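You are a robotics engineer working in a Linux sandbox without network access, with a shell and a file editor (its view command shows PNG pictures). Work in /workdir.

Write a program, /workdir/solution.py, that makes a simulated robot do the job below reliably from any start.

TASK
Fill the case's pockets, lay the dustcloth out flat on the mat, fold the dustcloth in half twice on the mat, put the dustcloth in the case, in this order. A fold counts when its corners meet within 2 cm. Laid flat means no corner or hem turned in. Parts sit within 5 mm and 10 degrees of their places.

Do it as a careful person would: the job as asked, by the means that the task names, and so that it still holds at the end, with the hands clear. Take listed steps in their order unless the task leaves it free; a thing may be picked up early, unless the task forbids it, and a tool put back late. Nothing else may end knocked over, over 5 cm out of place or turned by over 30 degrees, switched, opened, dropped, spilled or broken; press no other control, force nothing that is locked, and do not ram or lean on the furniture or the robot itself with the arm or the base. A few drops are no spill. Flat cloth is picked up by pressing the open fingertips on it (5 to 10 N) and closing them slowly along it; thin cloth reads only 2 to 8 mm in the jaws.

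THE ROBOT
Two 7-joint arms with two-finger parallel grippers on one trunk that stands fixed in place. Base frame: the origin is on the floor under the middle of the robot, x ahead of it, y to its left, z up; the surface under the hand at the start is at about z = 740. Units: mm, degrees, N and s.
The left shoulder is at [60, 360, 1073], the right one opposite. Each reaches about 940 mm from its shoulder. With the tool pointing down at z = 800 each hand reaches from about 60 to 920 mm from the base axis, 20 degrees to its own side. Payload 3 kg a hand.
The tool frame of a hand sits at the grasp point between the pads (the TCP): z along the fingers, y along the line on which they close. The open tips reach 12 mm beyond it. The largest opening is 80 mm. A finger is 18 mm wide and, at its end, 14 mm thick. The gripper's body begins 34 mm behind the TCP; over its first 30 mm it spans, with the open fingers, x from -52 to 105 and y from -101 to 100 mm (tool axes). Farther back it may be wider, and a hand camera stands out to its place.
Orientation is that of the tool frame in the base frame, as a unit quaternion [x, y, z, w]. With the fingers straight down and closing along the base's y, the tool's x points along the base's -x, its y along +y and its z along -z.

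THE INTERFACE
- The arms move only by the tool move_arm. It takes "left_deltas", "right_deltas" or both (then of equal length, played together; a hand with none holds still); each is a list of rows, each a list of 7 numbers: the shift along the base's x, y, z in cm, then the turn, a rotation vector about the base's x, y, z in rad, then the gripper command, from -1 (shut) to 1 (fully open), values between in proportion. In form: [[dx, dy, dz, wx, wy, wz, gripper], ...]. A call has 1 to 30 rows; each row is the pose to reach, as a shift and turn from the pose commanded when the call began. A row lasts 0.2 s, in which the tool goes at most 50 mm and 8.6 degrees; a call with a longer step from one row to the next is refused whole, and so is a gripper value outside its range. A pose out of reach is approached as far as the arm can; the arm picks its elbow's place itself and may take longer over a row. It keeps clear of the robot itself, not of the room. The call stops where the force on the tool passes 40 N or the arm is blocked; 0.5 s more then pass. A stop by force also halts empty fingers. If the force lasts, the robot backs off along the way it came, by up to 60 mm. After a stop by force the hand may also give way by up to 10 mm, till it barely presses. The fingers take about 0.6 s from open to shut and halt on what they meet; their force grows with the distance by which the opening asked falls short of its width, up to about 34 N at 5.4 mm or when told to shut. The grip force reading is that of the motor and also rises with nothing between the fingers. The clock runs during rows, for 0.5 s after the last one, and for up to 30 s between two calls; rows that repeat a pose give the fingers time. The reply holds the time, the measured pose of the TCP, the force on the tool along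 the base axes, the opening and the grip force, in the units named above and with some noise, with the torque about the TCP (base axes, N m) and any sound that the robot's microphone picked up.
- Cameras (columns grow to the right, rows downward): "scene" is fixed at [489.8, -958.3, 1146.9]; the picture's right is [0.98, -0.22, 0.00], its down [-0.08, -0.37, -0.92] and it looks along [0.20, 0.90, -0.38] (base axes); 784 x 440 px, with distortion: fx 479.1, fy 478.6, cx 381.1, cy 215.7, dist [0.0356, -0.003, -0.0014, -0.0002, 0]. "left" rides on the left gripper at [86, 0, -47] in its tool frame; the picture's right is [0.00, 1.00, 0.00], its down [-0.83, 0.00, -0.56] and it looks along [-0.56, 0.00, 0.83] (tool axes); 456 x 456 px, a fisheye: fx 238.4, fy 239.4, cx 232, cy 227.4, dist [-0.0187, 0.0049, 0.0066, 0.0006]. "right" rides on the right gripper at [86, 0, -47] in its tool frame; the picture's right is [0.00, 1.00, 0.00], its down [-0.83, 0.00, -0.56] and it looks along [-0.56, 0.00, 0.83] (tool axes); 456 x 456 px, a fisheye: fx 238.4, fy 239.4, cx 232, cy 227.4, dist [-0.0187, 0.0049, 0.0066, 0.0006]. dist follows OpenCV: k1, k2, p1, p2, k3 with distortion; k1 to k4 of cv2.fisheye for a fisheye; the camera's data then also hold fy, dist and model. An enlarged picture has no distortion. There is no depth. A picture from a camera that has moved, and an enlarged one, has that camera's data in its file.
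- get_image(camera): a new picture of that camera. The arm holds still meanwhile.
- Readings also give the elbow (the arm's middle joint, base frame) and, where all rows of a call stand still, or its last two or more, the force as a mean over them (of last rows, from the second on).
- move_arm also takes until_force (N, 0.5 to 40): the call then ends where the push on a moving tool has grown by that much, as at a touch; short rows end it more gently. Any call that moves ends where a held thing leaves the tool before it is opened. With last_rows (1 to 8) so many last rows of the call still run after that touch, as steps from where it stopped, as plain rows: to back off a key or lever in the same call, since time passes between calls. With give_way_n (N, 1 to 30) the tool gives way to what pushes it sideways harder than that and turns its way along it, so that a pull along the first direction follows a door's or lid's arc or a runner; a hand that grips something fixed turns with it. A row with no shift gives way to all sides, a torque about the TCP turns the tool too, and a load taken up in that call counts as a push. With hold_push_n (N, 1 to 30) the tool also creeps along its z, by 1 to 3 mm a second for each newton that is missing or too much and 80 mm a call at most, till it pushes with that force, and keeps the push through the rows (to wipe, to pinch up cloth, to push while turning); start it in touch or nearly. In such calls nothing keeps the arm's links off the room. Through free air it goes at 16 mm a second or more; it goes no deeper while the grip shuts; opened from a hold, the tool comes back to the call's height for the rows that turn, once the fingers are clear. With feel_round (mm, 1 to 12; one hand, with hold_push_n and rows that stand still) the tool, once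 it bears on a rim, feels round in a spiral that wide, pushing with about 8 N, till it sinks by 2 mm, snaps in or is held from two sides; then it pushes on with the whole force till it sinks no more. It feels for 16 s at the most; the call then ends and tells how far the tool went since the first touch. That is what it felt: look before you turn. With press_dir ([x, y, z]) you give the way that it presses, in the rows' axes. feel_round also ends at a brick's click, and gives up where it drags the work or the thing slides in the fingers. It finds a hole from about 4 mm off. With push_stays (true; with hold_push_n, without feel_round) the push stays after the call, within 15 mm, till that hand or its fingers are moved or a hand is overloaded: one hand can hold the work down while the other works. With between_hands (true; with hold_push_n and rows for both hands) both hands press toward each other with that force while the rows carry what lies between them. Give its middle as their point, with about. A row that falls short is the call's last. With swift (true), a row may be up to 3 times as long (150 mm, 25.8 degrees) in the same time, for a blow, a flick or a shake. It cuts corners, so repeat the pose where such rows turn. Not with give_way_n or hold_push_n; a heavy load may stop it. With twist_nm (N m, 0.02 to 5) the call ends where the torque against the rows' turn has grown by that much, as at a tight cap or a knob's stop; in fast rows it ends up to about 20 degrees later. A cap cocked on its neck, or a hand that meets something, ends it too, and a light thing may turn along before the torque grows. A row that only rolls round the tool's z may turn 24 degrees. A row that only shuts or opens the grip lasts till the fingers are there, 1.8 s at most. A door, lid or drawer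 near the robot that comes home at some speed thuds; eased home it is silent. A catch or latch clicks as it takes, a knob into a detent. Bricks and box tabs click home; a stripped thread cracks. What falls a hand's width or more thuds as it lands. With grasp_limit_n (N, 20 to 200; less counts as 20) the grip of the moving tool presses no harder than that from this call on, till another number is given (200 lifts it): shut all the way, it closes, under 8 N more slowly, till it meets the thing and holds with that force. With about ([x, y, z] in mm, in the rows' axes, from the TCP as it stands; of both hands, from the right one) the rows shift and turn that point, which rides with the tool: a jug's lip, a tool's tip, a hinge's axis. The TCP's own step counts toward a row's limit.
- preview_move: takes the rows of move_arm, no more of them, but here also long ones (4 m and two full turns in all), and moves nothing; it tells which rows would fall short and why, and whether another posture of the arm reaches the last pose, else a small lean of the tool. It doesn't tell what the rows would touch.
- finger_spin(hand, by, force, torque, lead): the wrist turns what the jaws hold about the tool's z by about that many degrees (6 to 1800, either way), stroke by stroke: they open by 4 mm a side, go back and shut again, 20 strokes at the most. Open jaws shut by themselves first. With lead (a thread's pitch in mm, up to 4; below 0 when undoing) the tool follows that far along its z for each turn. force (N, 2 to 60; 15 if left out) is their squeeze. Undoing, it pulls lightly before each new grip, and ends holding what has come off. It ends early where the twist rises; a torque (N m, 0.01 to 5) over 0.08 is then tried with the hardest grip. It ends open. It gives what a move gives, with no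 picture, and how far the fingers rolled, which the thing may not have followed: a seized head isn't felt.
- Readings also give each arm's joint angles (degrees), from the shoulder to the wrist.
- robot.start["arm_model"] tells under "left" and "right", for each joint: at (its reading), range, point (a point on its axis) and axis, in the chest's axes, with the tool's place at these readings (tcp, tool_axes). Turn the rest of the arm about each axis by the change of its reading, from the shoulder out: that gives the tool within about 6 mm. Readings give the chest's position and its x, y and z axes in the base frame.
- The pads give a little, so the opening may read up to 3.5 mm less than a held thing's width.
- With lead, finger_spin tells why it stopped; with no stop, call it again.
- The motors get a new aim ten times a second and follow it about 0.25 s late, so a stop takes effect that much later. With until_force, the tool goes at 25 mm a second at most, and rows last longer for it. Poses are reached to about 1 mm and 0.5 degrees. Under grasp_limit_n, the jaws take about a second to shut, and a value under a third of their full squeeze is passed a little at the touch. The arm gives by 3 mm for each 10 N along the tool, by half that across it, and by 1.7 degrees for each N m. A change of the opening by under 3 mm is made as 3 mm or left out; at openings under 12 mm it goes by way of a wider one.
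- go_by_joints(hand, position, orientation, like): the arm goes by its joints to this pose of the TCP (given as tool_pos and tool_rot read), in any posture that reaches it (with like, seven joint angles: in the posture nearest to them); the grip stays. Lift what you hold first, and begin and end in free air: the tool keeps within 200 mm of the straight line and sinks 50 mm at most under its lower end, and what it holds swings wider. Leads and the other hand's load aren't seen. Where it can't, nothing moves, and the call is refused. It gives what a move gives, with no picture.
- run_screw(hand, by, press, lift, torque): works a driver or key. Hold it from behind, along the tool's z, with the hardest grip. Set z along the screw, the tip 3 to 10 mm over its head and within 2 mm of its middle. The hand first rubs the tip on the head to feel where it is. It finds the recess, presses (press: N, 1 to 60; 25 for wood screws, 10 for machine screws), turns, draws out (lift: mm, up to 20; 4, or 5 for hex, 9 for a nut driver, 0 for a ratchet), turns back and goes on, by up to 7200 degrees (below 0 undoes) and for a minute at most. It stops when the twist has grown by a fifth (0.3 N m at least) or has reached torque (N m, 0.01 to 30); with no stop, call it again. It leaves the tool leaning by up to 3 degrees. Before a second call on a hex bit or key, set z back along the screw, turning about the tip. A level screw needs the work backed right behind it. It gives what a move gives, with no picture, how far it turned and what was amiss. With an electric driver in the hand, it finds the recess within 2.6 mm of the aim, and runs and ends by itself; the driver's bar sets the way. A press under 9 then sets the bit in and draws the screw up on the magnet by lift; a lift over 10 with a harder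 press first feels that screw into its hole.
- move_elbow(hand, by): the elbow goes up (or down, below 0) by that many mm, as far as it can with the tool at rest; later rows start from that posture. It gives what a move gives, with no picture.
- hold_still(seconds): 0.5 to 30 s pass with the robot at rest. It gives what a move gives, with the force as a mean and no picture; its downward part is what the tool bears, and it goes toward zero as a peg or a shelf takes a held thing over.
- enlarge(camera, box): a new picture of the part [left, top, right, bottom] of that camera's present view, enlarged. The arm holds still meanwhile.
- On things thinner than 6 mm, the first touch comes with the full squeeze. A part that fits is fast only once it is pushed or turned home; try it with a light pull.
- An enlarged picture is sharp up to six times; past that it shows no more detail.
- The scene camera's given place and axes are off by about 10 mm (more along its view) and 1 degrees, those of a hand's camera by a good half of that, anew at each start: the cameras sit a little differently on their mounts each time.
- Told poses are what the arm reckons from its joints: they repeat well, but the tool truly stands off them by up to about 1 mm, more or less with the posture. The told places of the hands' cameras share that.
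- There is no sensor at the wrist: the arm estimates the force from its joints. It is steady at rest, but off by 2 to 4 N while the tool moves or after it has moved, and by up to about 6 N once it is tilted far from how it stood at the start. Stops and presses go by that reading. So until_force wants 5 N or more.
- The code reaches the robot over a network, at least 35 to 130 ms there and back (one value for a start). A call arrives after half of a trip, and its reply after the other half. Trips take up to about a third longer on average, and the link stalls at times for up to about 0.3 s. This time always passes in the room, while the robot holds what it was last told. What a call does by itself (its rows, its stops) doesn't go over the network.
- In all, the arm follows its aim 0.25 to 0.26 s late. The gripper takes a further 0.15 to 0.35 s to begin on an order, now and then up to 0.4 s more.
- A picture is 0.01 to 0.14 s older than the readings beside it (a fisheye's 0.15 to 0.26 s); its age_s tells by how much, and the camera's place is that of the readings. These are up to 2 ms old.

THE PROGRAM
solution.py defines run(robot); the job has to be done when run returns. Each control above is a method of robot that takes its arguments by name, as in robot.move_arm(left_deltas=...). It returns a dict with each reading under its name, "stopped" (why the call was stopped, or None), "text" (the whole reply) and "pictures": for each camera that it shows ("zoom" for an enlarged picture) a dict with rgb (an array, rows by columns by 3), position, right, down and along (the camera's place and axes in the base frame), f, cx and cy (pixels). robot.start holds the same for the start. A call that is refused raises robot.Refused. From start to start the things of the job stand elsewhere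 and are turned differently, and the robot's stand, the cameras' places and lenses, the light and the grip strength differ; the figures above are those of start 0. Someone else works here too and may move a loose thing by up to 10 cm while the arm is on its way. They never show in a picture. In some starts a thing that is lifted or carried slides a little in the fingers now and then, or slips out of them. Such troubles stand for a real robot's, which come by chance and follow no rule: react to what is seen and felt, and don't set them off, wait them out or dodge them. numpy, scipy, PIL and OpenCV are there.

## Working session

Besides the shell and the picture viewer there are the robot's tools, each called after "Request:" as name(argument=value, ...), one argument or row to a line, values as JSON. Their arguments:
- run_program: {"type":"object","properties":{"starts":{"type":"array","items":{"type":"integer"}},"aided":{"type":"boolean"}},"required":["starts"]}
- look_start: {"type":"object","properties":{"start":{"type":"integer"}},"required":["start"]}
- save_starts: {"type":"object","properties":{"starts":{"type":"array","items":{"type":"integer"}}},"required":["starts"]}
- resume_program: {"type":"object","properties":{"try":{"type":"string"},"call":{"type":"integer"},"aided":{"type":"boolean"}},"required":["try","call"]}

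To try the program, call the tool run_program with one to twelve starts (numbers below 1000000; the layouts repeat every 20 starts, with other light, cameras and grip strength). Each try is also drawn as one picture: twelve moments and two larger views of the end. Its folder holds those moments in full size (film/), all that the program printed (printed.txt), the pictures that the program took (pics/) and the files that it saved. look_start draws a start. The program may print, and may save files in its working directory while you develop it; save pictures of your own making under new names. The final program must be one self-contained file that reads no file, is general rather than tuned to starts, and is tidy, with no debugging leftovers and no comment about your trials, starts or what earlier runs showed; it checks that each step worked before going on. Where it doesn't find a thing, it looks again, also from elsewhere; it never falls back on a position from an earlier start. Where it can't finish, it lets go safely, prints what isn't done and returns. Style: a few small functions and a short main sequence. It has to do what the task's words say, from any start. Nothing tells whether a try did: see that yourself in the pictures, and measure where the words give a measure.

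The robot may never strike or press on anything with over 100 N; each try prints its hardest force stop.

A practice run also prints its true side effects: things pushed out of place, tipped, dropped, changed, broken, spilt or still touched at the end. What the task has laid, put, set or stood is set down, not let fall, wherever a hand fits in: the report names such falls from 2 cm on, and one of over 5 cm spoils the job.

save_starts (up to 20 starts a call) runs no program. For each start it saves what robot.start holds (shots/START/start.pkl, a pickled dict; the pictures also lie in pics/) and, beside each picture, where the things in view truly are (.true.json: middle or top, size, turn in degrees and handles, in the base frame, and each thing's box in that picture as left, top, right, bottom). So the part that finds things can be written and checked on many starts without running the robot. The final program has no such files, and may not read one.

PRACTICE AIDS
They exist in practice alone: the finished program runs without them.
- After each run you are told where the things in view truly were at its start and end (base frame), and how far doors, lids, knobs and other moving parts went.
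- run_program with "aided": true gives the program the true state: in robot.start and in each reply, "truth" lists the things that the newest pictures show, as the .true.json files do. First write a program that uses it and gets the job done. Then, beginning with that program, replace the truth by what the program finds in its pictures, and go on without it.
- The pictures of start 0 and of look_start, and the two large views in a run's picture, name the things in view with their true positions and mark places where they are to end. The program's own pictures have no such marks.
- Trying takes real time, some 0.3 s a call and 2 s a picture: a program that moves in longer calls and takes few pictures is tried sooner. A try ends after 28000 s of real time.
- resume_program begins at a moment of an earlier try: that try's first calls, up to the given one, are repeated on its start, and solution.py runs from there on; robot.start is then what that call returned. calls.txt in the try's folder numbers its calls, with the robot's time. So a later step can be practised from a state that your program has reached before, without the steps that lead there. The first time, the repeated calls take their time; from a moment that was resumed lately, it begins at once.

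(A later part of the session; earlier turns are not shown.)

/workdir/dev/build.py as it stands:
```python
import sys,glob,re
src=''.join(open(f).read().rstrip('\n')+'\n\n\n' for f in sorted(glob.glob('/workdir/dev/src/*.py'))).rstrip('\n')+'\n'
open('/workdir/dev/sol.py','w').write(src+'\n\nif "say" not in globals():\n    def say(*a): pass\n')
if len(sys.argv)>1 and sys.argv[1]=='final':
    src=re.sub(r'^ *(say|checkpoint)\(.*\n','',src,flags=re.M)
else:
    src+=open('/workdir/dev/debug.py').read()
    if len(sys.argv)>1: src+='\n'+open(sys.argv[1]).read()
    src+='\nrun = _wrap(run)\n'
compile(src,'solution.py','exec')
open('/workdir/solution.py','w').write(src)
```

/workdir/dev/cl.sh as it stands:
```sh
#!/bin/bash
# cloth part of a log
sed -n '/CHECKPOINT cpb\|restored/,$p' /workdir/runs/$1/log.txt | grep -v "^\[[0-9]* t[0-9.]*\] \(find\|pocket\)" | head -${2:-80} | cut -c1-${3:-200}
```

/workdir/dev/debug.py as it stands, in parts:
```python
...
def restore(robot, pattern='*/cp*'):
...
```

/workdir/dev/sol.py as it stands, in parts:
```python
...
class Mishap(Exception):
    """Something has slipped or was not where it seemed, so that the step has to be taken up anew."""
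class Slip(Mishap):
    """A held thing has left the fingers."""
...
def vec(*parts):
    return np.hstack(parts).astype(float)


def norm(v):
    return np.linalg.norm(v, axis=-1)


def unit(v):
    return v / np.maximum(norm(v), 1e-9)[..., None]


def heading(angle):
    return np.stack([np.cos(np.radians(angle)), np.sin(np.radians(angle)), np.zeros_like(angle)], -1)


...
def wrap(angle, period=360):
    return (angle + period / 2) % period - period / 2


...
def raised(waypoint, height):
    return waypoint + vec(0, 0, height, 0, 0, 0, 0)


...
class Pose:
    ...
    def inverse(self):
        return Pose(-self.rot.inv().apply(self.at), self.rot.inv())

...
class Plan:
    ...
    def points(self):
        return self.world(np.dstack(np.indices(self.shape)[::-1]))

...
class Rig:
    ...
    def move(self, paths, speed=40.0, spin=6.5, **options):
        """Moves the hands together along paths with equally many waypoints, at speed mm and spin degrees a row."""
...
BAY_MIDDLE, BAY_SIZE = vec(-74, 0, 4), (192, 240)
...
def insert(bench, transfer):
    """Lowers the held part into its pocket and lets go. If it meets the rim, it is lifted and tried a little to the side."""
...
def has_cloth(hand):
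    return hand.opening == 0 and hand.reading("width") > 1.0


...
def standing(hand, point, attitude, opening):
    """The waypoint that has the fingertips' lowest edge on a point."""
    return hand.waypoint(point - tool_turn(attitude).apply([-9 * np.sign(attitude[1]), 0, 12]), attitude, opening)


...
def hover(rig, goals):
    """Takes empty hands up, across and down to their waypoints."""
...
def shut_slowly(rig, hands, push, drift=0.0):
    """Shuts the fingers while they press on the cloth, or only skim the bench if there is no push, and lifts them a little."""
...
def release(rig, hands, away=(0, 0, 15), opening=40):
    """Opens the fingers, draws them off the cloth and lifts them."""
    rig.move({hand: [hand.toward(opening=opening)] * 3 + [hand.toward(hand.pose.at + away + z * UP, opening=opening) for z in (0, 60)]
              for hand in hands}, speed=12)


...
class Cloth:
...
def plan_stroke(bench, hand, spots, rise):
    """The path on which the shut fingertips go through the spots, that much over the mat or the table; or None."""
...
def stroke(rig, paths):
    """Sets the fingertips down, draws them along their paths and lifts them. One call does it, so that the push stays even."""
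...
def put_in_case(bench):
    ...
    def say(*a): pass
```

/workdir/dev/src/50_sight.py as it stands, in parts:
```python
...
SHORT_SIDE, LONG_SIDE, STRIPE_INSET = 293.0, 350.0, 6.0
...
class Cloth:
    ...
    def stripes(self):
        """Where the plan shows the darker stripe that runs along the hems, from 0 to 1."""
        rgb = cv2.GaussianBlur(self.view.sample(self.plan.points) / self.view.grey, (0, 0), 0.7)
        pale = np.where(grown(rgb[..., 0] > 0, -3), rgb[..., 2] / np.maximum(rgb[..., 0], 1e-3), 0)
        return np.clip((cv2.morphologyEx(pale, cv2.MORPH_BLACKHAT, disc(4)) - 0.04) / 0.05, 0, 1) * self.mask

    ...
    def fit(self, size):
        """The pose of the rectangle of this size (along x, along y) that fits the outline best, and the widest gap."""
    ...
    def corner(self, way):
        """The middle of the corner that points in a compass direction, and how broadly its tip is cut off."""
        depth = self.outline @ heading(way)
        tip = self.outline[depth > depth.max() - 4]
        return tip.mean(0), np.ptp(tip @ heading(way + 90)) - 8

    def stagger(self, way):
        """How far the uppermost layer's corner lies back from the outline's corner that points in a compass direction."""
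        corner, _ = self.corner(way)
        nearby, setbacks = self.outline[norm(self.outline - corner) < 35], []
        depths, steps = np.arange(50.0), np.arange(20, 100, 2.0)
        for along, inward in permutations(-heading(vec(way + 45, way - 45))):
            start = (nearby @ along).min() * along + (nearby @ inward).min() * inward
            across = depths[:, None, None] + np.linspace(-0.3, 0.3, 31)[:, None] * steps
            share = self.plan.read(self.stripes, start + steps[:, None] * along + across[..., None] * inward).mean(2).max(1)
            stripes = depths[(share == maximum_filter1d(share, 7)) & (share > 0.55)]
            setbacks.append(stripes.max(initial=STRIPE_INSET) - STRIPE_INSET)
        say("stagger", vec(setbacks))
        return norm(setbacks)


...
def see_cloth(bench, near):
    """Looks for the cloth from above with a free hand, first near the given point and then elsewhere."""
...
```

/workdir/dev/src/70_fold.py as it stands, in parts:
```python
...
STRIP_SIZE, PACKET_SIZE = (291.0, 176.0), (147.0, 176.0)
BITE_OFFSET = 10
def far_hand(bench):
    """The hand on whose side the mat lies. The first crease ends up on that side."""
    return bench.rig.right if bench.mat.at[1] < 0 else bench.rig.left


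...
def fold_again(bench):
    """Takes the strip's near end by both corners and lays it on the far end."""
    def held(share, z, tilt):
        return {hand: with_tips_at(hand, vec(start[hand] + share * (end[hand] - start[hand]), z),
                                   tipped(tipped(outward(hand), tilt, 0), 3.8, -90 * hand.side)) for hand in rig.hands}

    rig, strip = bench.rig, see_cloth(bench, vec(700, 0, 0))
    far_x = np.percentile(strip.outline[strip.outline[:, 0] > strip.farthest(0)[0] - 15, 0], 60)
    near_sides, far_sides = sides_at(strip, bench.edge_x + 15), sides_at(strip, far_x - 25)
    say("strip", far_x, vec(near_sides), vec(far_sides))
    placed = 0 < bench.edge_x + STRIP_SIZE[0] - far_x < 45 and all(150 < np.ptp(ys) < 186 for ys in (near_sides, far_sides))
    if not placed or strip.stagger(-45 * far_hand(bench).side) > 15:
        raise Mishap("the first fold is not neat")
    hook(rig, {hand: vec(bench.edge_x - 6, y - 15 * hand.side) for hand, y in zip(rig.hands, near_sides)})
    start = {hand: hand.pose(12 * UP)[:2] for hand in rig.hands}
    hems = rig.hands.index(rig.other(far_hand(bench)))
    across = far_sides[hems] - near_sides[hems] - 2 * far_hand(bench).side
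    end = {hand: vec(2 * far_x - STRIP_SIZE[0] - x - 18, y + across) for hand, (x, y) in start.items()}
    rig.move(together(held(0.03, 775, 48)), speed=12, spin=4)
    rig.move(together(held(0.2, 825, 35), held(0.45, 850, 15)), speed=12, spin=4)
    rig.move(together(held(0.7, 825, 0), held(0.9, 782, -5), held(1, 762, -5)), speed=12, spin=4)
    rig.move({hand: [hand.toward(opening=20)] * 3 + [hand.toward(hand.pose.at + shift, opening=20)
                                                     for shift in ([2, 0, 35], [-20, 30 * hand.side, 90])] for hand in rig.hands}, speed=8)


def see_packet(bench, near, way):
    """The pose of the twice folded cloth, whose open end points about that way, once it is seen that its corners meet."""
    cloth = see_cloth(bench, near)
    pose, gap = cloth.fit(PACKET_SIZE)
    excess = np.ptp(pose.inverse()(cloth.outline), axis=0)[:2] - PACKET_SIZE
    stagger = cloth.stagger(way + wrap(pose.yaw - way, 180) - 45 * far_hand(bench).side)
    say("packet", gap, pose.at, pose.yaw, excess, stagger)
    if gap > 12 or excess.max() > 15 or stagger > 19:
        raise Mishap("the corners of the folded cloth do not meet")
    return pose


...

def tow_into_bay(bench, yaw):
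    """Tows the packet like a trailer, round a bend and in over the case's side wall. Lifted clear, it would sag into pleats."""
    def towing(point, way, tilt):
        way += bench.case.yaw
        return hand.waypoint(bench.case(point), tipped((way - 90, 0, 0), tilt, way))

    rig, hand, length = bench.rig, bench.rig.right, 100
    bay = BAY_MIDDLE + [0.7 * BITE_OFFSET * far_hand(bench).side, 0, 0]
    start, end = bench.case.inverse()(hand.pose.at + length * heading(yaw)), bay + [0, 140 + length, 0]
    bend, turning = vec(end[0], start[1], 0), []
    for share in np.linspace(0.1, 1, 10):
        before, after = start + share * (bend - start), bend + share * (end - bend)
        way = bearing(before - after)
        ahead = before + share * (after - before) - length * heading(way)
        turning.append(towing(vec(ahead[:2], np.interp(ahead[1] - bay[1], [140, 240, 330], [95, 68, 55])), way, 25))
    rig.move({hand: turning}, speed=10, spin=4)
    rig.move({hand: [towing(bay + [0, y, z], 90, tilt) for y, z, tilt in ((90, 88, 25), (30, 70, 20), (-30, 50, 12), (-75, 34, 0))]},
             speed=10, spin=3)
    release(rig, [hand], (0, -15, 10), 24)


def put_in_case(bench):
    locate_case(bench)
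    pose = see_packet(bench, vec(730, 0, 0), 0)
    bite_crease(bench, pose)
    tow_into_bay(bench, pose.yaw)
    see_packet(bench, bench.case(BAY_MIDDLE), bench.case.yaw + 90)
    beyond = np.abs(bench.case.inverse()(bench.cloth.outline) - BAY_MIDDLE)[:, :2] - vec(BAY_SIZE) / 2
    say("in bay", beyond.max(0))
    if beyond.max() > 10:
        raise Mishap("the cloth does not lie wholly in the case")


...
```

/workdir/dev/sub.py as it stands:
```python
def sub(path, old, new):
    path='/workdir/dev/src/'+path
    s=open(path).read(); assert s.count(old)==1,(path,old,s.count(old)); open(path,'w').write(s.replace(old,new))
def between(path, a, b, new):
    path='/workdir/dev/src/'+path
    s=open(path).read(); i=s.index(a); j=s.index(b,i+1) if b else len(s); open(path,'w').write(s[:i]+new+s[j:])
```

View /tmp/a.png

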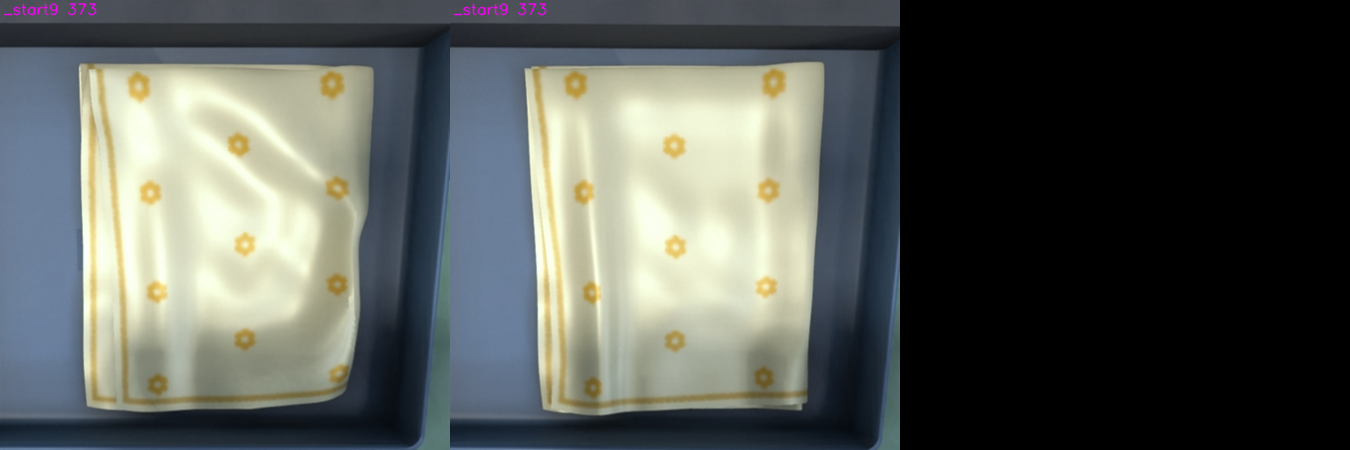

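```bash
cd /workdir && cat dev/sub.py && python3 - <<'EOF'
import sys; sys.path.insert(0,'dev')
from sub import *
sub('50_sight.py','"""How far the uppermost layer\'s corner lies back from the outline\'s corner that points in a compass direction."""','"""The shift from the uppermost layer\'s corner to the outline\'s corner that points in a compass direction."""')
sub('50_sight.py','nearby, setbacks = self.outline[norm(self.outline - corner) < 35], []','nearby, shift = self.outline[norm(self.outline - corner) < 35], np.zeros(3)')
sub('50_sight.py','''            setbacks.append(stripes.max(initial=STRIPE_INSET) - STRIPE_INSET)
        say("stagger", vec(setbacks))
        return norm(setbacks)''','''            shift -= (stripes.max(initial=STRIPE_INSET) - STRIPE_INSET) * inward
        say("stagger", shift)
        return shift''')
sub('70_fold.py','strip.stagger(-45 * far_hand(bench).side) > 15','norm(strip.stagger(-45 * far_hand(bench).side)) > 15')
between('70_fold.py','def see_packet(','def tow_into_bay(','''def check_packet(bench, cloth, way):
    """The pose of the twice folded cloth, whose open end points about that way, if its corners meet."""
    pose, gap = cloth.fit(PACKET_SIZE)
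    excess = np.ptp(pose.inverse()(cloth.outline), axis=0)[:2] - PACKET_SIZE
    stagger = norm(cloth.stagger(way + wrap(pose.yaw - way, 180) - 45 * far_hand(bench).side))
    say("packet", gap, pose.at, pose.yaw, excess, stagger)
    if gap > 12 or excess.max() > 15 or stagger > 19:
        raise Mishap("the corners of the folded cloth do not meet")
    return pose


def smooth_packet(bench):
    """Strokes the packet's uppermost layer toward the corners below it, if it lies back. Gives the packet's pose."""
    rig, cloth = bench.rig, see_cloth(bench, vec(730, 0, 0))
    for enough in 6, 9:
        pose, gap = cloth.fit(PACKET_SIZE)
        way = pose.yaw - 45 * far_hand(bench).side
        lag = cloth.stagger(way)
        if gap > 18 or not enough < lag @ heading(pose.yaw) < 32:
            break
        start = cloth.corner(way)[0] - lag - 40 * heading(way)
        spots = np.linspace(start, start + min(norm(lag) + 2, 18) * unit(lag), 8)
        stroke(rig, {rig.right: plan_stroke(bench, rig.right, spots, 2.7)})
        cloth = see_cloth(bench, cloth.middle)
    return check_packet(bench, cloth, 0)


def bite_crease(bench):
    """Grips all four layers of the packet across its last crease: one finger pins them while the other turns the crease up.
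    Gives the way in which the packet's open end points."""
    rig, hand = bench.rig, bench.rig.right
    for inset in 1, 5, 9:
        pose = smooth_packet(bench)
        spot = pose([inset - PACKET_SIZE[0] / 2, -BITE_OFFSET * far_hand(bench).side, 0])
        goal = standing(hand, vec(spot[:2], bench.mat.at[2] + 0.6), (pose.yaw - 90, 0, 0), 44)
        hover(rig, {hand: raised(goal, 14)})
        rig.move({hand: [goal]}, speed=1.5)
        shut_slowly(rig, [hand], 22, heading(pose.yaw))
        if has_cloth(hand):
            return pose.yaw
        release(rig, [hand])
    raise Slip("the folded cloth would not be gripped")


''')
sub('70_fold.py','''    pose = see_packet(bench, vec(730, 0, 0), 0)
    bite_crease(bench, pose)
    tow_into_bay(bench, pose.yaw)
    see_packet(bench, bench.case(BAY_MIDDLE), bench.case.yaw + 90)
''','''    tow_into_bay(bench, bite_crease(bench))
    check_packet(bench, see_cloth(bench, bench.case(BAY_MIDDLE)), bench.case.yaw + 90)
''')
EOF
sed -n '/^def check_packet/,$p' dev/src/70_fold.py | head -100; cat dev/x0.py; grep -n "see_packet" dev/src/*.py
```

```text
def sub(path, old, new):
    path='/workdir/dev/src/'+path
    s=open(path).read(); assert s.count(old)==1,(path,old,s.count(old)); open(path,'w').write(s.replace(old,new))
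def between(path, a, b, new):
    path='/workdir/dev/src/'+path
    s=open(path).read(); i=s.index(a); j=s.index(b,i+1) if b else len(s); open(path,'w').write(s[:i]+new+s[j:])
def check_packet(bench, cloth, way):
    """The pose of the twice folded cloth, whose open end points about that way, if its corners meet."""
    pose, gap = cloth.fit(PACKET_SIZE)
    excess = np.ptp(pose.inverse()(cloth.outline), axis=0)[:2] - PACKET_SIZE
    stagger = norm(cloth.stagger(way + wrap(pose.yaw - way, 180) - 45 * far_hand(bench).side))
    say("packet", gap, pose.at, pose.yaw, excess, stagger)
    if gap > 12 or excess.max() > 15 or stagger > 19:
        raise Mishap("the corners of the folded cloth do not meet")
    return pose


def smooth_packet(bench):
    """Strokes the packet's uppermost layer toward the corners below it, if it lies back. Gives the packet's pose."""
    rig, cloth = bench.rig, see_cloth(bench, vec(730, 0, 0))
    for enough in 6, 9:
        pose, gap = cloth.fit(PACKET_SIZE)
        way = pose.yaw - 45 * far_hand(bench).side
        lag = cloth.stagger(way)
        if gap > 18 or not enough < lag @ heading(pose.yaw) < 32:
            break
        start = cloth.corner(way)[0] - lag - 40 * heading(way)
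        spots = np.linspace(start, start + min(norm(lag) + 2, 18) * unit(lag), 8)
        stroke(rig, {rig.right: plan_stroke(bench, rig.right, spots, 2.7)})
        cloth = see_cloth(bench, cloth.middle)
    return check_packet(bench, cloth, 0)


def bite_crease(bench):
    """Grips all four layers of the packet across its last crease: one finger pins them while the other turns the crease up.
    Gives the way in which the packet's open end points."""
    rig, hand = bench.rig, bench.rig.right
    for inset in 1, 5, 9:
        pose = smooth_packet(bench)
        spot = pose([inset - PACKET_SIZE[0] / 2, -BITE_OFFSET * far_hand(bench).side, 0])
        goal = standing(hand, vec(spot[:2], bench.mat.at[2] + 0.6), (pose.yaw - 90, 0, 0), 44)
        hover(rig, {hand: raised(goal, 14)})
        rig.move({hand: [goal]}, speed=1.5)
        shut_slowly(rig, [hand], 22, heading(pose.yaw))
        if has_cloth(hand):
            return pose.yaw
        release(rig, [hand])
    raise Slip("the folded cloth would not be gripped")


def tow_into_bay(bench, yaw):
    """Tows the packet like a trailer, round a bend and in over the case's side wall. Lifted clear, it would sag into pleats."""
    def towing(point, way, tilt):
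        way += bench.case.yaw
        return hand.waypoint(bench.case(point), tipped((way - 90, 0, 0), tilt, way))

    rig, hand, length = bench.rig, bench.rig.right, 100
    bay = BAY_MIDDLE + [0.7 * BITE_OFFSET * far_hand(bench).side, 0, 0]
    start, end = bench.case.inverse()(hand.pose.at + length * heading(yaw)), bay + [0, 140 + length, 0]
    bend, turning = vec(end[0], start[1], 0), []
    for share in np.linspace(0.1, 1, 10):
        before, after = start + share * (bend - start), bend + share * (end - bend)
        way = bearing(before - after)
        ahead = before + share * (after - before) - length * heading(way)
        turning.append(towing(vec(ahead[:2], np.interp(ahead[1] - bay[1], [140, 240, 330], [95, 68, 55])), way, 25))
    rig.move({hand: turning}, speed=10, spin=4)
    rig.move({hand: [towing(bay + [0, y, z], 90, tilt) for y, z, tilt in ((90, 88, 25), (30, 70, 20), (-30, 50, 12), (-75, 34, 0))]},
             speed=10, spin=3)
    release(rig, [hand], (0, -15, 10), 24)


def put_in_case(bench):
    locate_case(bench)
    tow_into_bay(bench, bite_crease(bench))
    check_packet(bench, see_cloth(bench, bench.case(BAY_MIDDLE)), bench.case.yaw + 90)
    beyond = np.abs(bench.case.inverse()(bench.cloth.outline) - BAY_MIDDLE)[:, :2] - vec(BAY_SIZE) / 2
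    say("in bay", beyond.max(0))
    if beyond.max() > 10:
        raise Mishap("the cloth does not lie wholly in the case")


def stow_cloth(bench):
    """Lays the cloth flat, folds it twice and puts it away, beginning anew if a step goes wrong."""
    for _ in range(5):
        pose = lay_flat(bench)
        checkpoint(bench, "cpflat")
        try:
            fold_once(bench, draw_to_edge(bench, pose))
            checkpoint(bench, "cpstrip")
            fold_again(bench)
            checkpoint(bench, "cppacket")
            put_in_case(bench)
            return
        except Mishap as mishap:
            say("mishap", mishap)
            put_down(bench)
    raise Trouble("the dustcloth is not folded and in the case")
MAX_REAL=1700
```

```bash
cd /workdir && cat > dev/x8.py <<'EOF'
MAX_REAL=400
def run(robot):
    bench=restore(robot,'128_start9/cppacket*'); rig=bench.rig
    for h in rig.hands: h.opening=80
    put_in_case(bench)
EOF
python3 dev/build.py dev/x8.py
```

```text
(no output)
```

Request:
resume_program(
  try="128_start9",
  call=388,
  aided=true,
)

```text
start 9: the program ran to its end; ended at 879 s after 26 calls; force stops 0; side effects: none; picture: runs/145_start9/film.png
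truly, at the start (base frame, mm): grease pot middle [786.0, 94.0, 763.0], turned 130.0 degrees; thread lock bottle middle [836.0, -185.0, 782.0], turned 131.0 degrees; tape roll middle [642.0, -82.0, 754.0], turned -50.0 degrees; wax stick middle [786.0, -198.0, 773.0], turned 131.0 degrees; bit box middle [800.0, -112.0, 756.0], turned 164.0 degrees; short screwdriver middle [732.0, -17.0, 756.0], turned -175.0 degrees; dustcloth middle [735.0, 329.0, 763.0], its own corners [[655.0, 368.0, 741.0], [694.0, 259.0, 741.0], [723.0, 238.0, 741.0], [792.0, 415.0, 750.0]], 21% lying open; mat top [745.0, -50.0, 742.0], turned -90.0 degrees; case top [676.0, -410.0, 744.0], turned -90.0 degrees
truly, at the end (base frame, mm): grease pot middle [889.0, -326.0, 793.0], turned 87.0 degrees; thread lock bottle middle [894.0, -398.0, 812.0], turned 139.0 degrees; tape roll middle [814.0, -332.0, 784.0], turned -75.0 degrees; wax stick middle [813.0, -405.0, 803.0], turned 105.0 degrees; bit box middle [813.0, -483.0, 786.0], turned 89.0 degrees; short screwdriver middle [891.0, -481.0, 794.0], turned 142.0 degrees; dustcloth middle [671.0, -430.0, 747.0], its own corners [[584.0, -364.0, 746.0], [586.0, -363.0, 746.0], [585.0, -361.0, 747.0], [586.0, -366.0, 753.0]], 25% lying open; mat top [745.0, -50.0, 742.0], turned -90.0 degrees; case top [676.0, -410.0, 744.0], turned -90.0 degrees; blue kit case middle [750.0, -410.0, 763.0], turned -90.0 degrees
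```

```bash
cd /workdir && for r in 145; do dev/cl.sh ${r}_start9 30 200; done; cat dev/src/10_core.py
```

```text
restored /workdir/runs/128_start9/cppacket_360.pkl 457.29164772548603
[367 t830.3] cloth [731.5 -24.6 743. ] 27 ([[803, 60, 747], [802, 60, 748], [810, 61, 749], [800, 62, 755]], 0.27, [1, 7, 9, 8, 8, 12])
[367 t830.3] stagger [12.  1.  0.]
[367 t830.3] stroke [771.  30. 785.  32.  -0.  22.]
[373 t841.8] cloth [735.6 -24.7 743. ] 27 ([[803, 60, 745], [803, 60, 746], [813, 62, 743], [810, 62, 752]], 0.26, [1, 10, 10, 11, 9, 9])
[373 t841.8] stagger [5. 1. 0.]
[373 t841.8] stagger [5. 1. 0.]
[373 t841.8] packet 5.7 [735.6 -25.2 743. ] 0.2 [ 6. 10.] 5.1
[377 t855.9] shut 22 ('right', 3.0)
[382 t874.7] elbow right -60.2 [ -35.9   33.    23.7  110.7  -19.9   40.1 -180.4]
[386 t878.1] cloth [ 672.5 -433.1  743. ] 27 ([[584, -364, 746], [586, -363, 746], [585, -361, 747], [586, -366, 753]], 0.25, [2, 3, 8, 2, 8, 8])
[386 t878.1] stagger [-1.2  8.   0. ]
[386 t878.1] packet 4.1 [ 672.6 -433.2  743. ] -88.3 [5.5 6.2] 8.1
[386 t878.1] in bay [ -2. -22.]
real 136 cpu 4
"""Fill the kit case's pockets, spread the dustcloth, fold it twice and stow it in the case.

Lengths are in mm and angles in degrees, in the robot's base frame. A hand's attitude is (facing, lean, roll):
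the compass direction of its camera side, how far the fingers lean that way, and their sideways lean.
"""
from contextlib import suppress
from dataclasses import dataclass
from functools import cached_property
from itertools import combinations, permutations, product

import cv2
import numpy as np
from scipy.ndimage import maximum_filter1d
from scipy.optimize import least_squares
from scipy.spatial.transform import Rotation

UP = np.array([0.0, 0.0, 1.0])
LENS = np.array([86.0, 0.0, -47.0])
CAMERA_AXES = np.array([[0, 1, 0], [-0.8275, 0, -0.5615], [-0.5615, 0, 0.8275]])
GAZE = np.array([-0.37, 0.0, 0.93])
FULL_OPENING = 80.0
NO_LOAD = np.zeros((0, 3))


class Trouble(Exception):
    """A step has failed in a way that the program cannot mend."""


class Mishap(Exception):
    """Something has slipped or was not where it seemed, so that the step has to be taken up anew."""


class Slip(Mishap):
    """A held thing has left the fingers."""


# ---------------------------------------------------------------- geometry

def vec(*parts):
    return np.hstack(parts).astype(float)


def norm(v):
    return np.linalg.norm(v, axis=-1)


def unit(v):
    return v / np.maximum(norm(v), 1e-9)[..., None]


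def heading(angle):
    return np.stack([np.cos(np.radians(angle)), np.sin(np.radians(angle)), np.zeros_like(angle)], -1)


def bearing(v):
    return np.degrees(np.arctan2(v[..., 1], v[..., 0]))


def wrap(angle, period=360):
    return (angle + period / 2) % period - period / 2


def turn(yaw, pitch=0.0, roll=0.0):
    return Rotation.from_euler("ZYX", [yaw, pitch, roll], degrees=True)


def tool_turn(attitude):
    return Rotation.from_euler("ZXY", [attitude[0], attitude[2], -attitude[1]], degrees=True) * turn(0, 0, 180)


def attitude_of(rot):
    facing, roll, pitch = (rot * turn(0, 0, 180)).as_euler("ZXY", degrees=True)
    return vec(facing, -pitch, roll)


def tipped(attitude, angle, way):
    """The attitude with the fingers swung by an angle toward a compass direction."""
    return attitude_of(Rotation.from_rotvec(np.radians(angle) * heading(way - 90.0)) * tool_turn(attitude))


def raised(waypoint, height):
    return waypoint + vec(0, 0, height, 0, 0, 0, 0)


def lattice(xs, ys, zs):
    return np.stack(np.meshgrid(xs, ys, zs, indexing="ij"), -1).reshape(-1, 3).astype(float)


def disc(radius):
    return cv2.getStructuringElement(cv2.MORPH_ELLIPSE, (2 * radius + 1, 2 * radius + 1))


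def filled_hull(shape, px):
    hull = cv2.convexHull(np.round(np.clip(px, -1e4, 1e4) * 16).astype(np.int32))
    return cv2.fillConvexPoly(np.zeros(shape[:2], np.uint8), hull, 1, shift=4) > 0


def grown(mask, radius):
    """The mask widened by so many pixels, or narrowed if below zero."""
    return (cv2.dilate if radius > 0 else cv2.erode)(mask.astype(np.uint8), disc(abs(int(radius)))) > 0


def block(x, y, z):
    """The corners of a box of this size that stands on the origin."""
    return lattice([-x / 2, x / 2], [-y / 2, y / 2], [0, z])


def rings(*levels, sides=36):
    """Points on circles about the z axis, each given as (radius, height)."""
    return np.vstack([radius * heading(np.arange(sides) * 360 / sides) + z * UP for radius, z in levels])


@dataclass
class Pose:
    at: np.ndarray
    rot: Rotation

    def __call__(self, points):
        return np.asarray(points) @ self.rot.as_matrix().T + self.at

    def __mul__(self, other):
        return Pose(self(other.at), self.rot * other.rot)

    def inverse(self):
        return Pose(-self.rot.inv().apply(self.at), self.rot.inv())

    @property
    def yaw(self):
        return bearing(self.rot.apply([1, 0, 0]))


class Plan:
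    """A level raster about a point, for pictures and heights as seen from straight above."""

    def __init__(self, centre, half_x, half_y, cell):
        self.origin, self.cell = vec(centre[0] + half_x, centre[1] + half_y, centre[2]), cell
        self.shape = int(2 * half_x / cell), int(2 * half_y / cell)

    def world(self, px):
        px = np.asarray(px, float)
        return self.origin - self.cell * np.stack([px[..., 1], px[..., 0], 0 * px[..., 0]], -1)

    def pixels(self, points):
        return (self.origin - np.asarray(points))[..., 1::-1] / self.cell

    @cached_property
    def points(self):
        return self.world(np.dstack(np.indices(self.shape)[::-1]))

    def read(self, raster, points):
        px = np.clip(np.round(self.pixels(points)).astype(int), 0, np.array(self.shape[::-1]) - 1)
        return raster[px[..., 1], px[..., 0]]

    def footprint(self, points):
        return filled_hull(self.shape, self.pixels(points))


# ---------------------------------------------------------------- cameras

class View:
    """A picture with its camera; mount is the camera's true offset (shift, rotation vector) from its told place."""

    def __init__(self, picture, mount, grey=(1, 1, 1)):
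        self.rgb, self.grey = np.ascontiguousarray(picture["rgb"]), np.float32(grey)
        self.focal = vec(picture["f"], picture.get("fy", picture["f"]))
        self.centre = vec(picture["cx"], picture["cy"])
        self.dist = np.array(picture["dist"], float) if picture.get("model") == "fisheye" else None
        axes = np.array([picture["right"], picture["down"], picture["along"]], float).T
        self.told = Pose(vec(picture["position"]), Rotation.from_matrix(axes))
        self.remount(mount)

    def remount(self, mount):
        pose = self.told * Pose(mount[:3], Rotation.from_rotvec(mount[3:]))
        self.at, self.axes = pose.at, pose.rot.as_matrix()

    def pixels(self, points):
        seen = (np.asarray(points, float) - self.at) @ self.axes
        across, depth = seen[..., :2], seen[..., 2]
        if self.dist is None:
            return across / np.maximum(depth, 1e-3)[..., None] * self.focal + self.centre
        angle = np.minimum(np.arctan2(norm(across), depth), 1.4)
        radius = angle * np.polyval(vec(self.dist[::-1], 1), angle ** 2)
        return unit(across) * radius[..., None] * self.focal + self.centre

    def own_rays(self, px):
        flat = ((np.asarray(px, float) - self.centre) / self.focal).reshape(-1, 1, 2)
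        if self.dist is not None:
            flat = cv2.fisheye.undistortPoints(flat, np.eye(3), self.dist)
        return unit(np.c_[flat.reshape(-1, 2), np.ones(len(flat))])

    def rays(self, px):
        return self.own_rays(px) @ self.axes.T

    def on_level(self, px, z):
        rays = self.rays(px)
        return self.at + rays * ((z - self.at[2]) / np.minimum(rays[:, 2:], -1e-3))

    def cast(self, points, z):
        """Where the points seem to lie on a level."""
        return self.at + (points - self.at) * ((z - self.at[2]) / np.minimum(points[:, 2:] - self.at[2], -30))

    def sample(self, points, image=None):
        px = self.pixels(points).astype(np.float32)
        return cv2.remap(self.rgb if image is None else image, px[..., 0], px[..., 1], cv2.INTER_LINEAR)

    def colours(self, plan=None, blur=0.8):
        """White-balanced hue, saturation and brightness (the median being 1) of the picture or of its plan."""
        rgb = cv2.GaussianBlur(self.rgb / self.grey, (0, 0), blur)
        hue, saturation, value = cv2.split(cv2.cvtColor(self.sample(plan.points, rgb) if plan else rgb, cv2.COLOR_RGB2HSV))
        return hue, saturation, value / np.median(value[value > 0])

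    def clear(self, points):
        """Which points are in the picture and not behind the camera's own hand, if that is open."""
        ray = unit((np.asarray(points, float) - self.at) @ self.axes)
        px = self.pixels(points)
        down = np.degrees(np.arctan2(ray[..., 1], ray[..., 2]))
        inside = np.all((px > 2) & (px < vec(self.rgb.shape[1::-1]) - 3), -1)
        return inside & (ray[..., 2] > 0.57) & ((down < 9) | ((down < 31) & (np.abs(ray[..., 0]) < 0.23)))


def fit_mount(views, plan):
    """The camera offset that makes rays to the same features meet best, or None if too few features match."""
    sift, found = cv2.SIFT_create(contrastThreshold=0.015, enable_precise_upscale=True), []
    for view in views:
        grey = cv2.cvtColor(view.sample(plan.points), cv2.COLOR_RGB2GRAY)
        keys, codes = sift.detectAndCompute(grey, cv2.erode(view.clear(plan.points).astype(np.uint8), disc(4)))
        if len(keys) > 1:
            places = plan.world([key.pt for key in keys])
            found.append((view, view.own_rays(view.pixels(places)), places, codes))
    pairs = []
    for i, (one, rays, places, codes) in enumerate(found):
        for other, other_rays, other_places, other_codes in found[:i]:
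            same = [(a.queryIdx, a.trainIdx) for a, b in cv2.BFMatcher().knnMatch(codes, other_codes, k=2)
                    if a.distance < 0.75 * b.distance and norm(places[a.queryIdx] - other_places[a.trainIdx]) < 60]
            if same:
                pairs.append((one, rays[np.array(same)[:, 0]], other, other_rays[np.array(same)[:, 1]]))

    def gaps(mount):
        for view in views:
            view.remount(mount)
        normals = [np.cross(a @ one.axes.T, b @ other.axes.T) for one, a, other, b in pairs]
        return vec(*[n @ (pair[0].at - pair[2].at) / np.maximum(norm(n), 0.02) for n, pair in zip(normals, pairs)],
                   mount / [20, 20, 20, 0.04, 0.04, 0.04])

    mount = np.zeros(6)
    for scale in (3, 1, 0.4):
        mount = least_squares(gaps, mount, loss="cauchy", f_scale=scale, x_scale=[1, 1, 1, .005, .005, .005]).x
    return mount if np.sum(np.abs(gaps(mount)) < 1) > 60 else None


# ---------------------------------------------------------------- arms

class Hand:
    """One arm with its gripper and camera. A waypoint is (x, y, z, facing, lean, roll, opening)."""

    def __init__(self, rig, name, side):
        self.rig, self.name, self.side = rig, name, side
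        self.shoulder = vec(rig.readings["chest position"]) + [60, 360 * side, 0]
        self.opening, self.mount, self.grey = FULL_OPENING, np.zeros(6), np.ones(3)

    def reading(self, what):
        return np.array(self.rig.readings[f"{self.name}_{what}"], float)

    @property
    def pose(self):
        return Pose(self.reading("tool_pos"), Rotation.from_quat(self.reading("tool_rot")))

    @property
    def here(self):
        return self.waypoint(self.pose.at, attitude_of(self.pose.rot))

    def wrist_middle(self, at):
        """The facing at which the last joint is in the middle of its range."""
        return bearing(vec(at) - self.shoulder) + 135 * self.side

    def waypoint(self, at, attitude, opening=None):
        middle = self.wrist_middle(at)
        return vec(at, middle + wrap(attitude[0] - middle), attitude[1:], self.opening if opening is None else opening)

    def overreach(self, at, attitude):
        """By how much the wrist would be farther from the shoulder than a nearly straight arm allows."""
        along = tool_turn(attitude).apply(UP)
        flange = at - 207 * along - self.shoulder
        return np.hypot(flange @ along, norm(np.cross(flange, along)) - 88) - 700

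    def wrist_bend(self, at, attitude):
        """By how much the fingers would point below the forearm's line, with the elbow up. Near zero the wrist may flip over."""
        along = tool_turn(attitude).apply(UP)
        flange = at - 207 * along - self.shoulder
        lean = np.arctan2(along[:2] @ unit(flange[:2]), -along[2])
        out, up = norm(flange[:2]) - 88 * np.cos(lean), flange[2] - 88 * np.sin(lean)
        span = np.hypot(out, up)
        return 78 - np.degrees(lean - np.arctan2(up, out) + np.arccos(min((span ** 2 + 393 ** 2 - 327 ** 2) / (2 * 393 * span), 1)))

    def reaches(self, at, attitude, slack=0, may_flip=True):
        """Only the right wrist may come near to flipping: a flip swings the elbow out, and the left one has the wall there."""
        least_bend = -25 if may_flip and self.side < 0 else -2
        return (self.overreach(at, attitude) < slack and self.wrist_bend(at, attitude) > least_bend
                and abs(wrap(attitude[0] - self.wrist_middle(at))) < 155)

    def drawn_in(self, waypoint):
        """The waypoint, brought level toward the shoulder if it lies beyond the arm's length."""
        for _ in range(3):
            excess = max(self.overreach(waypoint[:3], waypoint[3:6]) - 18, 0)
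            waypoint = vec(waypoint[:2] - excess * unit(waypoint[:2] - self.shoulder[:2]), waypoint[2:])
        return waypoint

    def is_at(self, waypoint):
        askew = (tool_turn(waypoint[3:6]) * self.pose.rot.inv()).magnitude()
        return norm(self.pose.at - waypoint[:3]) < 8 and np.degrees(askew) < 3

    def toward(self, at=None, attitude=None, opening=None):
        here = self.here
        return self.waypoint(here[:3] if at is None else at, here[3:6] if attitude is None else attitude, opening)

    def go(self, at=None, attitude=None, opening=None, **options):
        return self.rig.move({self: [self.toward(at, attitude, opening)]}, **options)

    def untwist(self):
        """Lifts the hand and turns its flipped wrist back into the usual posture."""
        with suppress(Mishap):
            self.go(vec(self.pose.at[:2], max(self.pose.at[2], 950)))
        goal = vec(620, 200 * self.side, 1050)
        way = bearing(goal - self.shoulder)
        self.rig.attempt("go_by_joints", hand=self.name, position=goal.tolist(), like=[way, 10, 0, 115, 0, 55, -45 + 60 * self.side],
                         orientation=tool_turn((way + 75 * self.side, 0, 0)).as_quat().tolist())

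    def mend_posture(self):
        """Undoes a flip of the wrist, and brings the elbow back up if it has wandered toward the wall or the joints' limits."""
        twist, bend = self.reading("joint angles")[4:6]
        if abs(twist) > 110 and bend < 10:
            say("untwist", self.name, self.pose.at, self.reading("joint angles"))
            self.untwist()
            say("untwist", self.name, self.pose.at, self.reading("joint angles"))
        sideways = unit(np.cross(UP, self.pose(-207 * UP) - self.shoulder))
        if abs((self.reading("elbow") - self.shoulder) @ sideways) > 60:
            self.rig.attempt("move_elbow", hand=self.name, by=200)
            say("elbow", self.name, (self.reading("elbow") - self.shoulder) @ sideways, self.reading("joint angles"))

    def gazing(self, target, distance, attitude):
        """The waypoint from which the camera sees the target well clear of the fingers."""
        return self.waypoint(target - tool_turn(attitude).apply(LENS + distance * GAZE), attitude)

    def look(self, around=None):
        """A picture from the hand at rest: the whole view, or the part that holds the given points, enlarged."""
        if not self.rig.rested:
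            self.rig.rest(0.5)
        if around is None:
            picture = self.rig.robot.get_image(camera=self.name)["pictures"][self.name]
        else:
            lens = self.rig.robot.start["pictures"][self.name]
            axes = self.pose.rot * Rotation.from_matrix(CAMERA_AXES.T)
            px = View({**lens, "position": self.pose(LENS), **dict(zip(("right", "down", "along"), axes.as_matrix().T))},
                      self.mount).pixels(around)
            side = min(lens["rgb"].shape[:2])
            half = np.clip(np.ptp(px, axis=0).max() / 2, 40, side / 2)
            middle = np.clip((px.min(0) + px.max(0)) / 2, half, side - half)
            box = [int(edge) for edge in vec(middle - half, middle + half)]
            picture = self.rig.robot.enlarge(camera=self.name, box=box)["pictures"]["zoom"]
        return View(picture, self.mount, self.grey)


class Rig:
    """The robot with its latest readings."""

    def __init__(self, robot):
        self.robot, self.readings, self.rested = robot, robot.start, False
        self.left, self.right = Hand(self, "left", 1), Hand(self, "right", -1)
        self.hands = self.left, self.right

    def other(self, hand):
        return self.left if hand is self.right else self.right

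    def rest(self, seconds):
        self.readings, self.rested = self.robot.hold_still(seconds=seconds), True

    def attempt(self, control, **arguments):
        """Makes a move that the robot is free to refuse."""
        with suppress(self.robot.Refused):
            self.readings, self.rested = getattr(self.robot, control)(**arguments), False

    def play(self, rows, **options):
        """Runs the hands through their waypoints, one a row; tells whether they got through without the touch asked for."""
        deltas = {}
        for hand, points in rows.items():
            pose = hand.pose
            deltas[hand.name + "_deltas"] = [
                vec((p[:3] - pose.at) / 10, (tool_turn(p[3:6]) * pose.rot.inv()).as_rotvec(),
                    np.clip(2 * p[6] / FULL_OPENING - 1, -1, 1)).tolist() for p in points]
            hand.opening = points[-1][6]
        try:
            self.readings, self.rested = self.robot.move_arm(**deltas, **options), False
        except self.robot.Refused as refusal:
            raise Mishap(refusal) from refusal
        stop = self.readings["stopped"]
        if stop and "left the tool" in stop:
            raise Slip(stop)
        if stop and ("its limit" in stop or not options.keys() & {"until_force", "feel_round"}):
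            raise Mishap(stop)
        return not stop

    def move(self, paths, speed=40.0, spin=6.5, **options):
        """Moves the hands together along paths with equally many waypoints, at speed mm and spin degrees a row."""
        corners = np.array([[hand.here, *path] for hand, path in paths.items()]).swapaxes(0, 1)
        rows = []
        for start, end in zip(corners, corners[1:]):
            way = end - start
            swing = np.hypot(np.abs(way[:, 3]) + np.abs(way[:, 5]), way[:, 4])
            count = int(np.ceil(max(norm(way[:, :3]).max() / speed, swing.max() / spin, 1)))
            rows += [[hand.drawn_in(w) for hand, w in zip(paths, start + way * k / count)] for k in range(1, count + 1)]
        for chunk in np.array_split(np.array(rows), -(-len(rows) // 30)):
            if not self.play(dict(zip(paths, chunk.swapaxes(0, 1))), **options):
                return False
            if not all(map(Hand.is_at, paths, chunk[-1])):
                self.play(dict(zip(paths, chunk[-1][:, None])), **options)
            if not all(map(Hand.is_at, paths, chunk[-1])):
                raise Mishap("a pose was out of reach")
        return True
```

```bash
cd /workdir && python3 - <<'EOF'
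import sys; sys.path.insert(0,'dev')
from sub import *
sub('70_fold.py','0.7 * BITE_OFFSET','0.5 * BITE_OFFSET')
EOF
python3 dev/build.py dev/x0.py; ls runs | grep ^123_
```

```text
123_start1
123_start10
123_start11
123_start12
123_start13
123_start18
123_start2
123_start5
123_start6
123_start7
123_start8
123_start9
```

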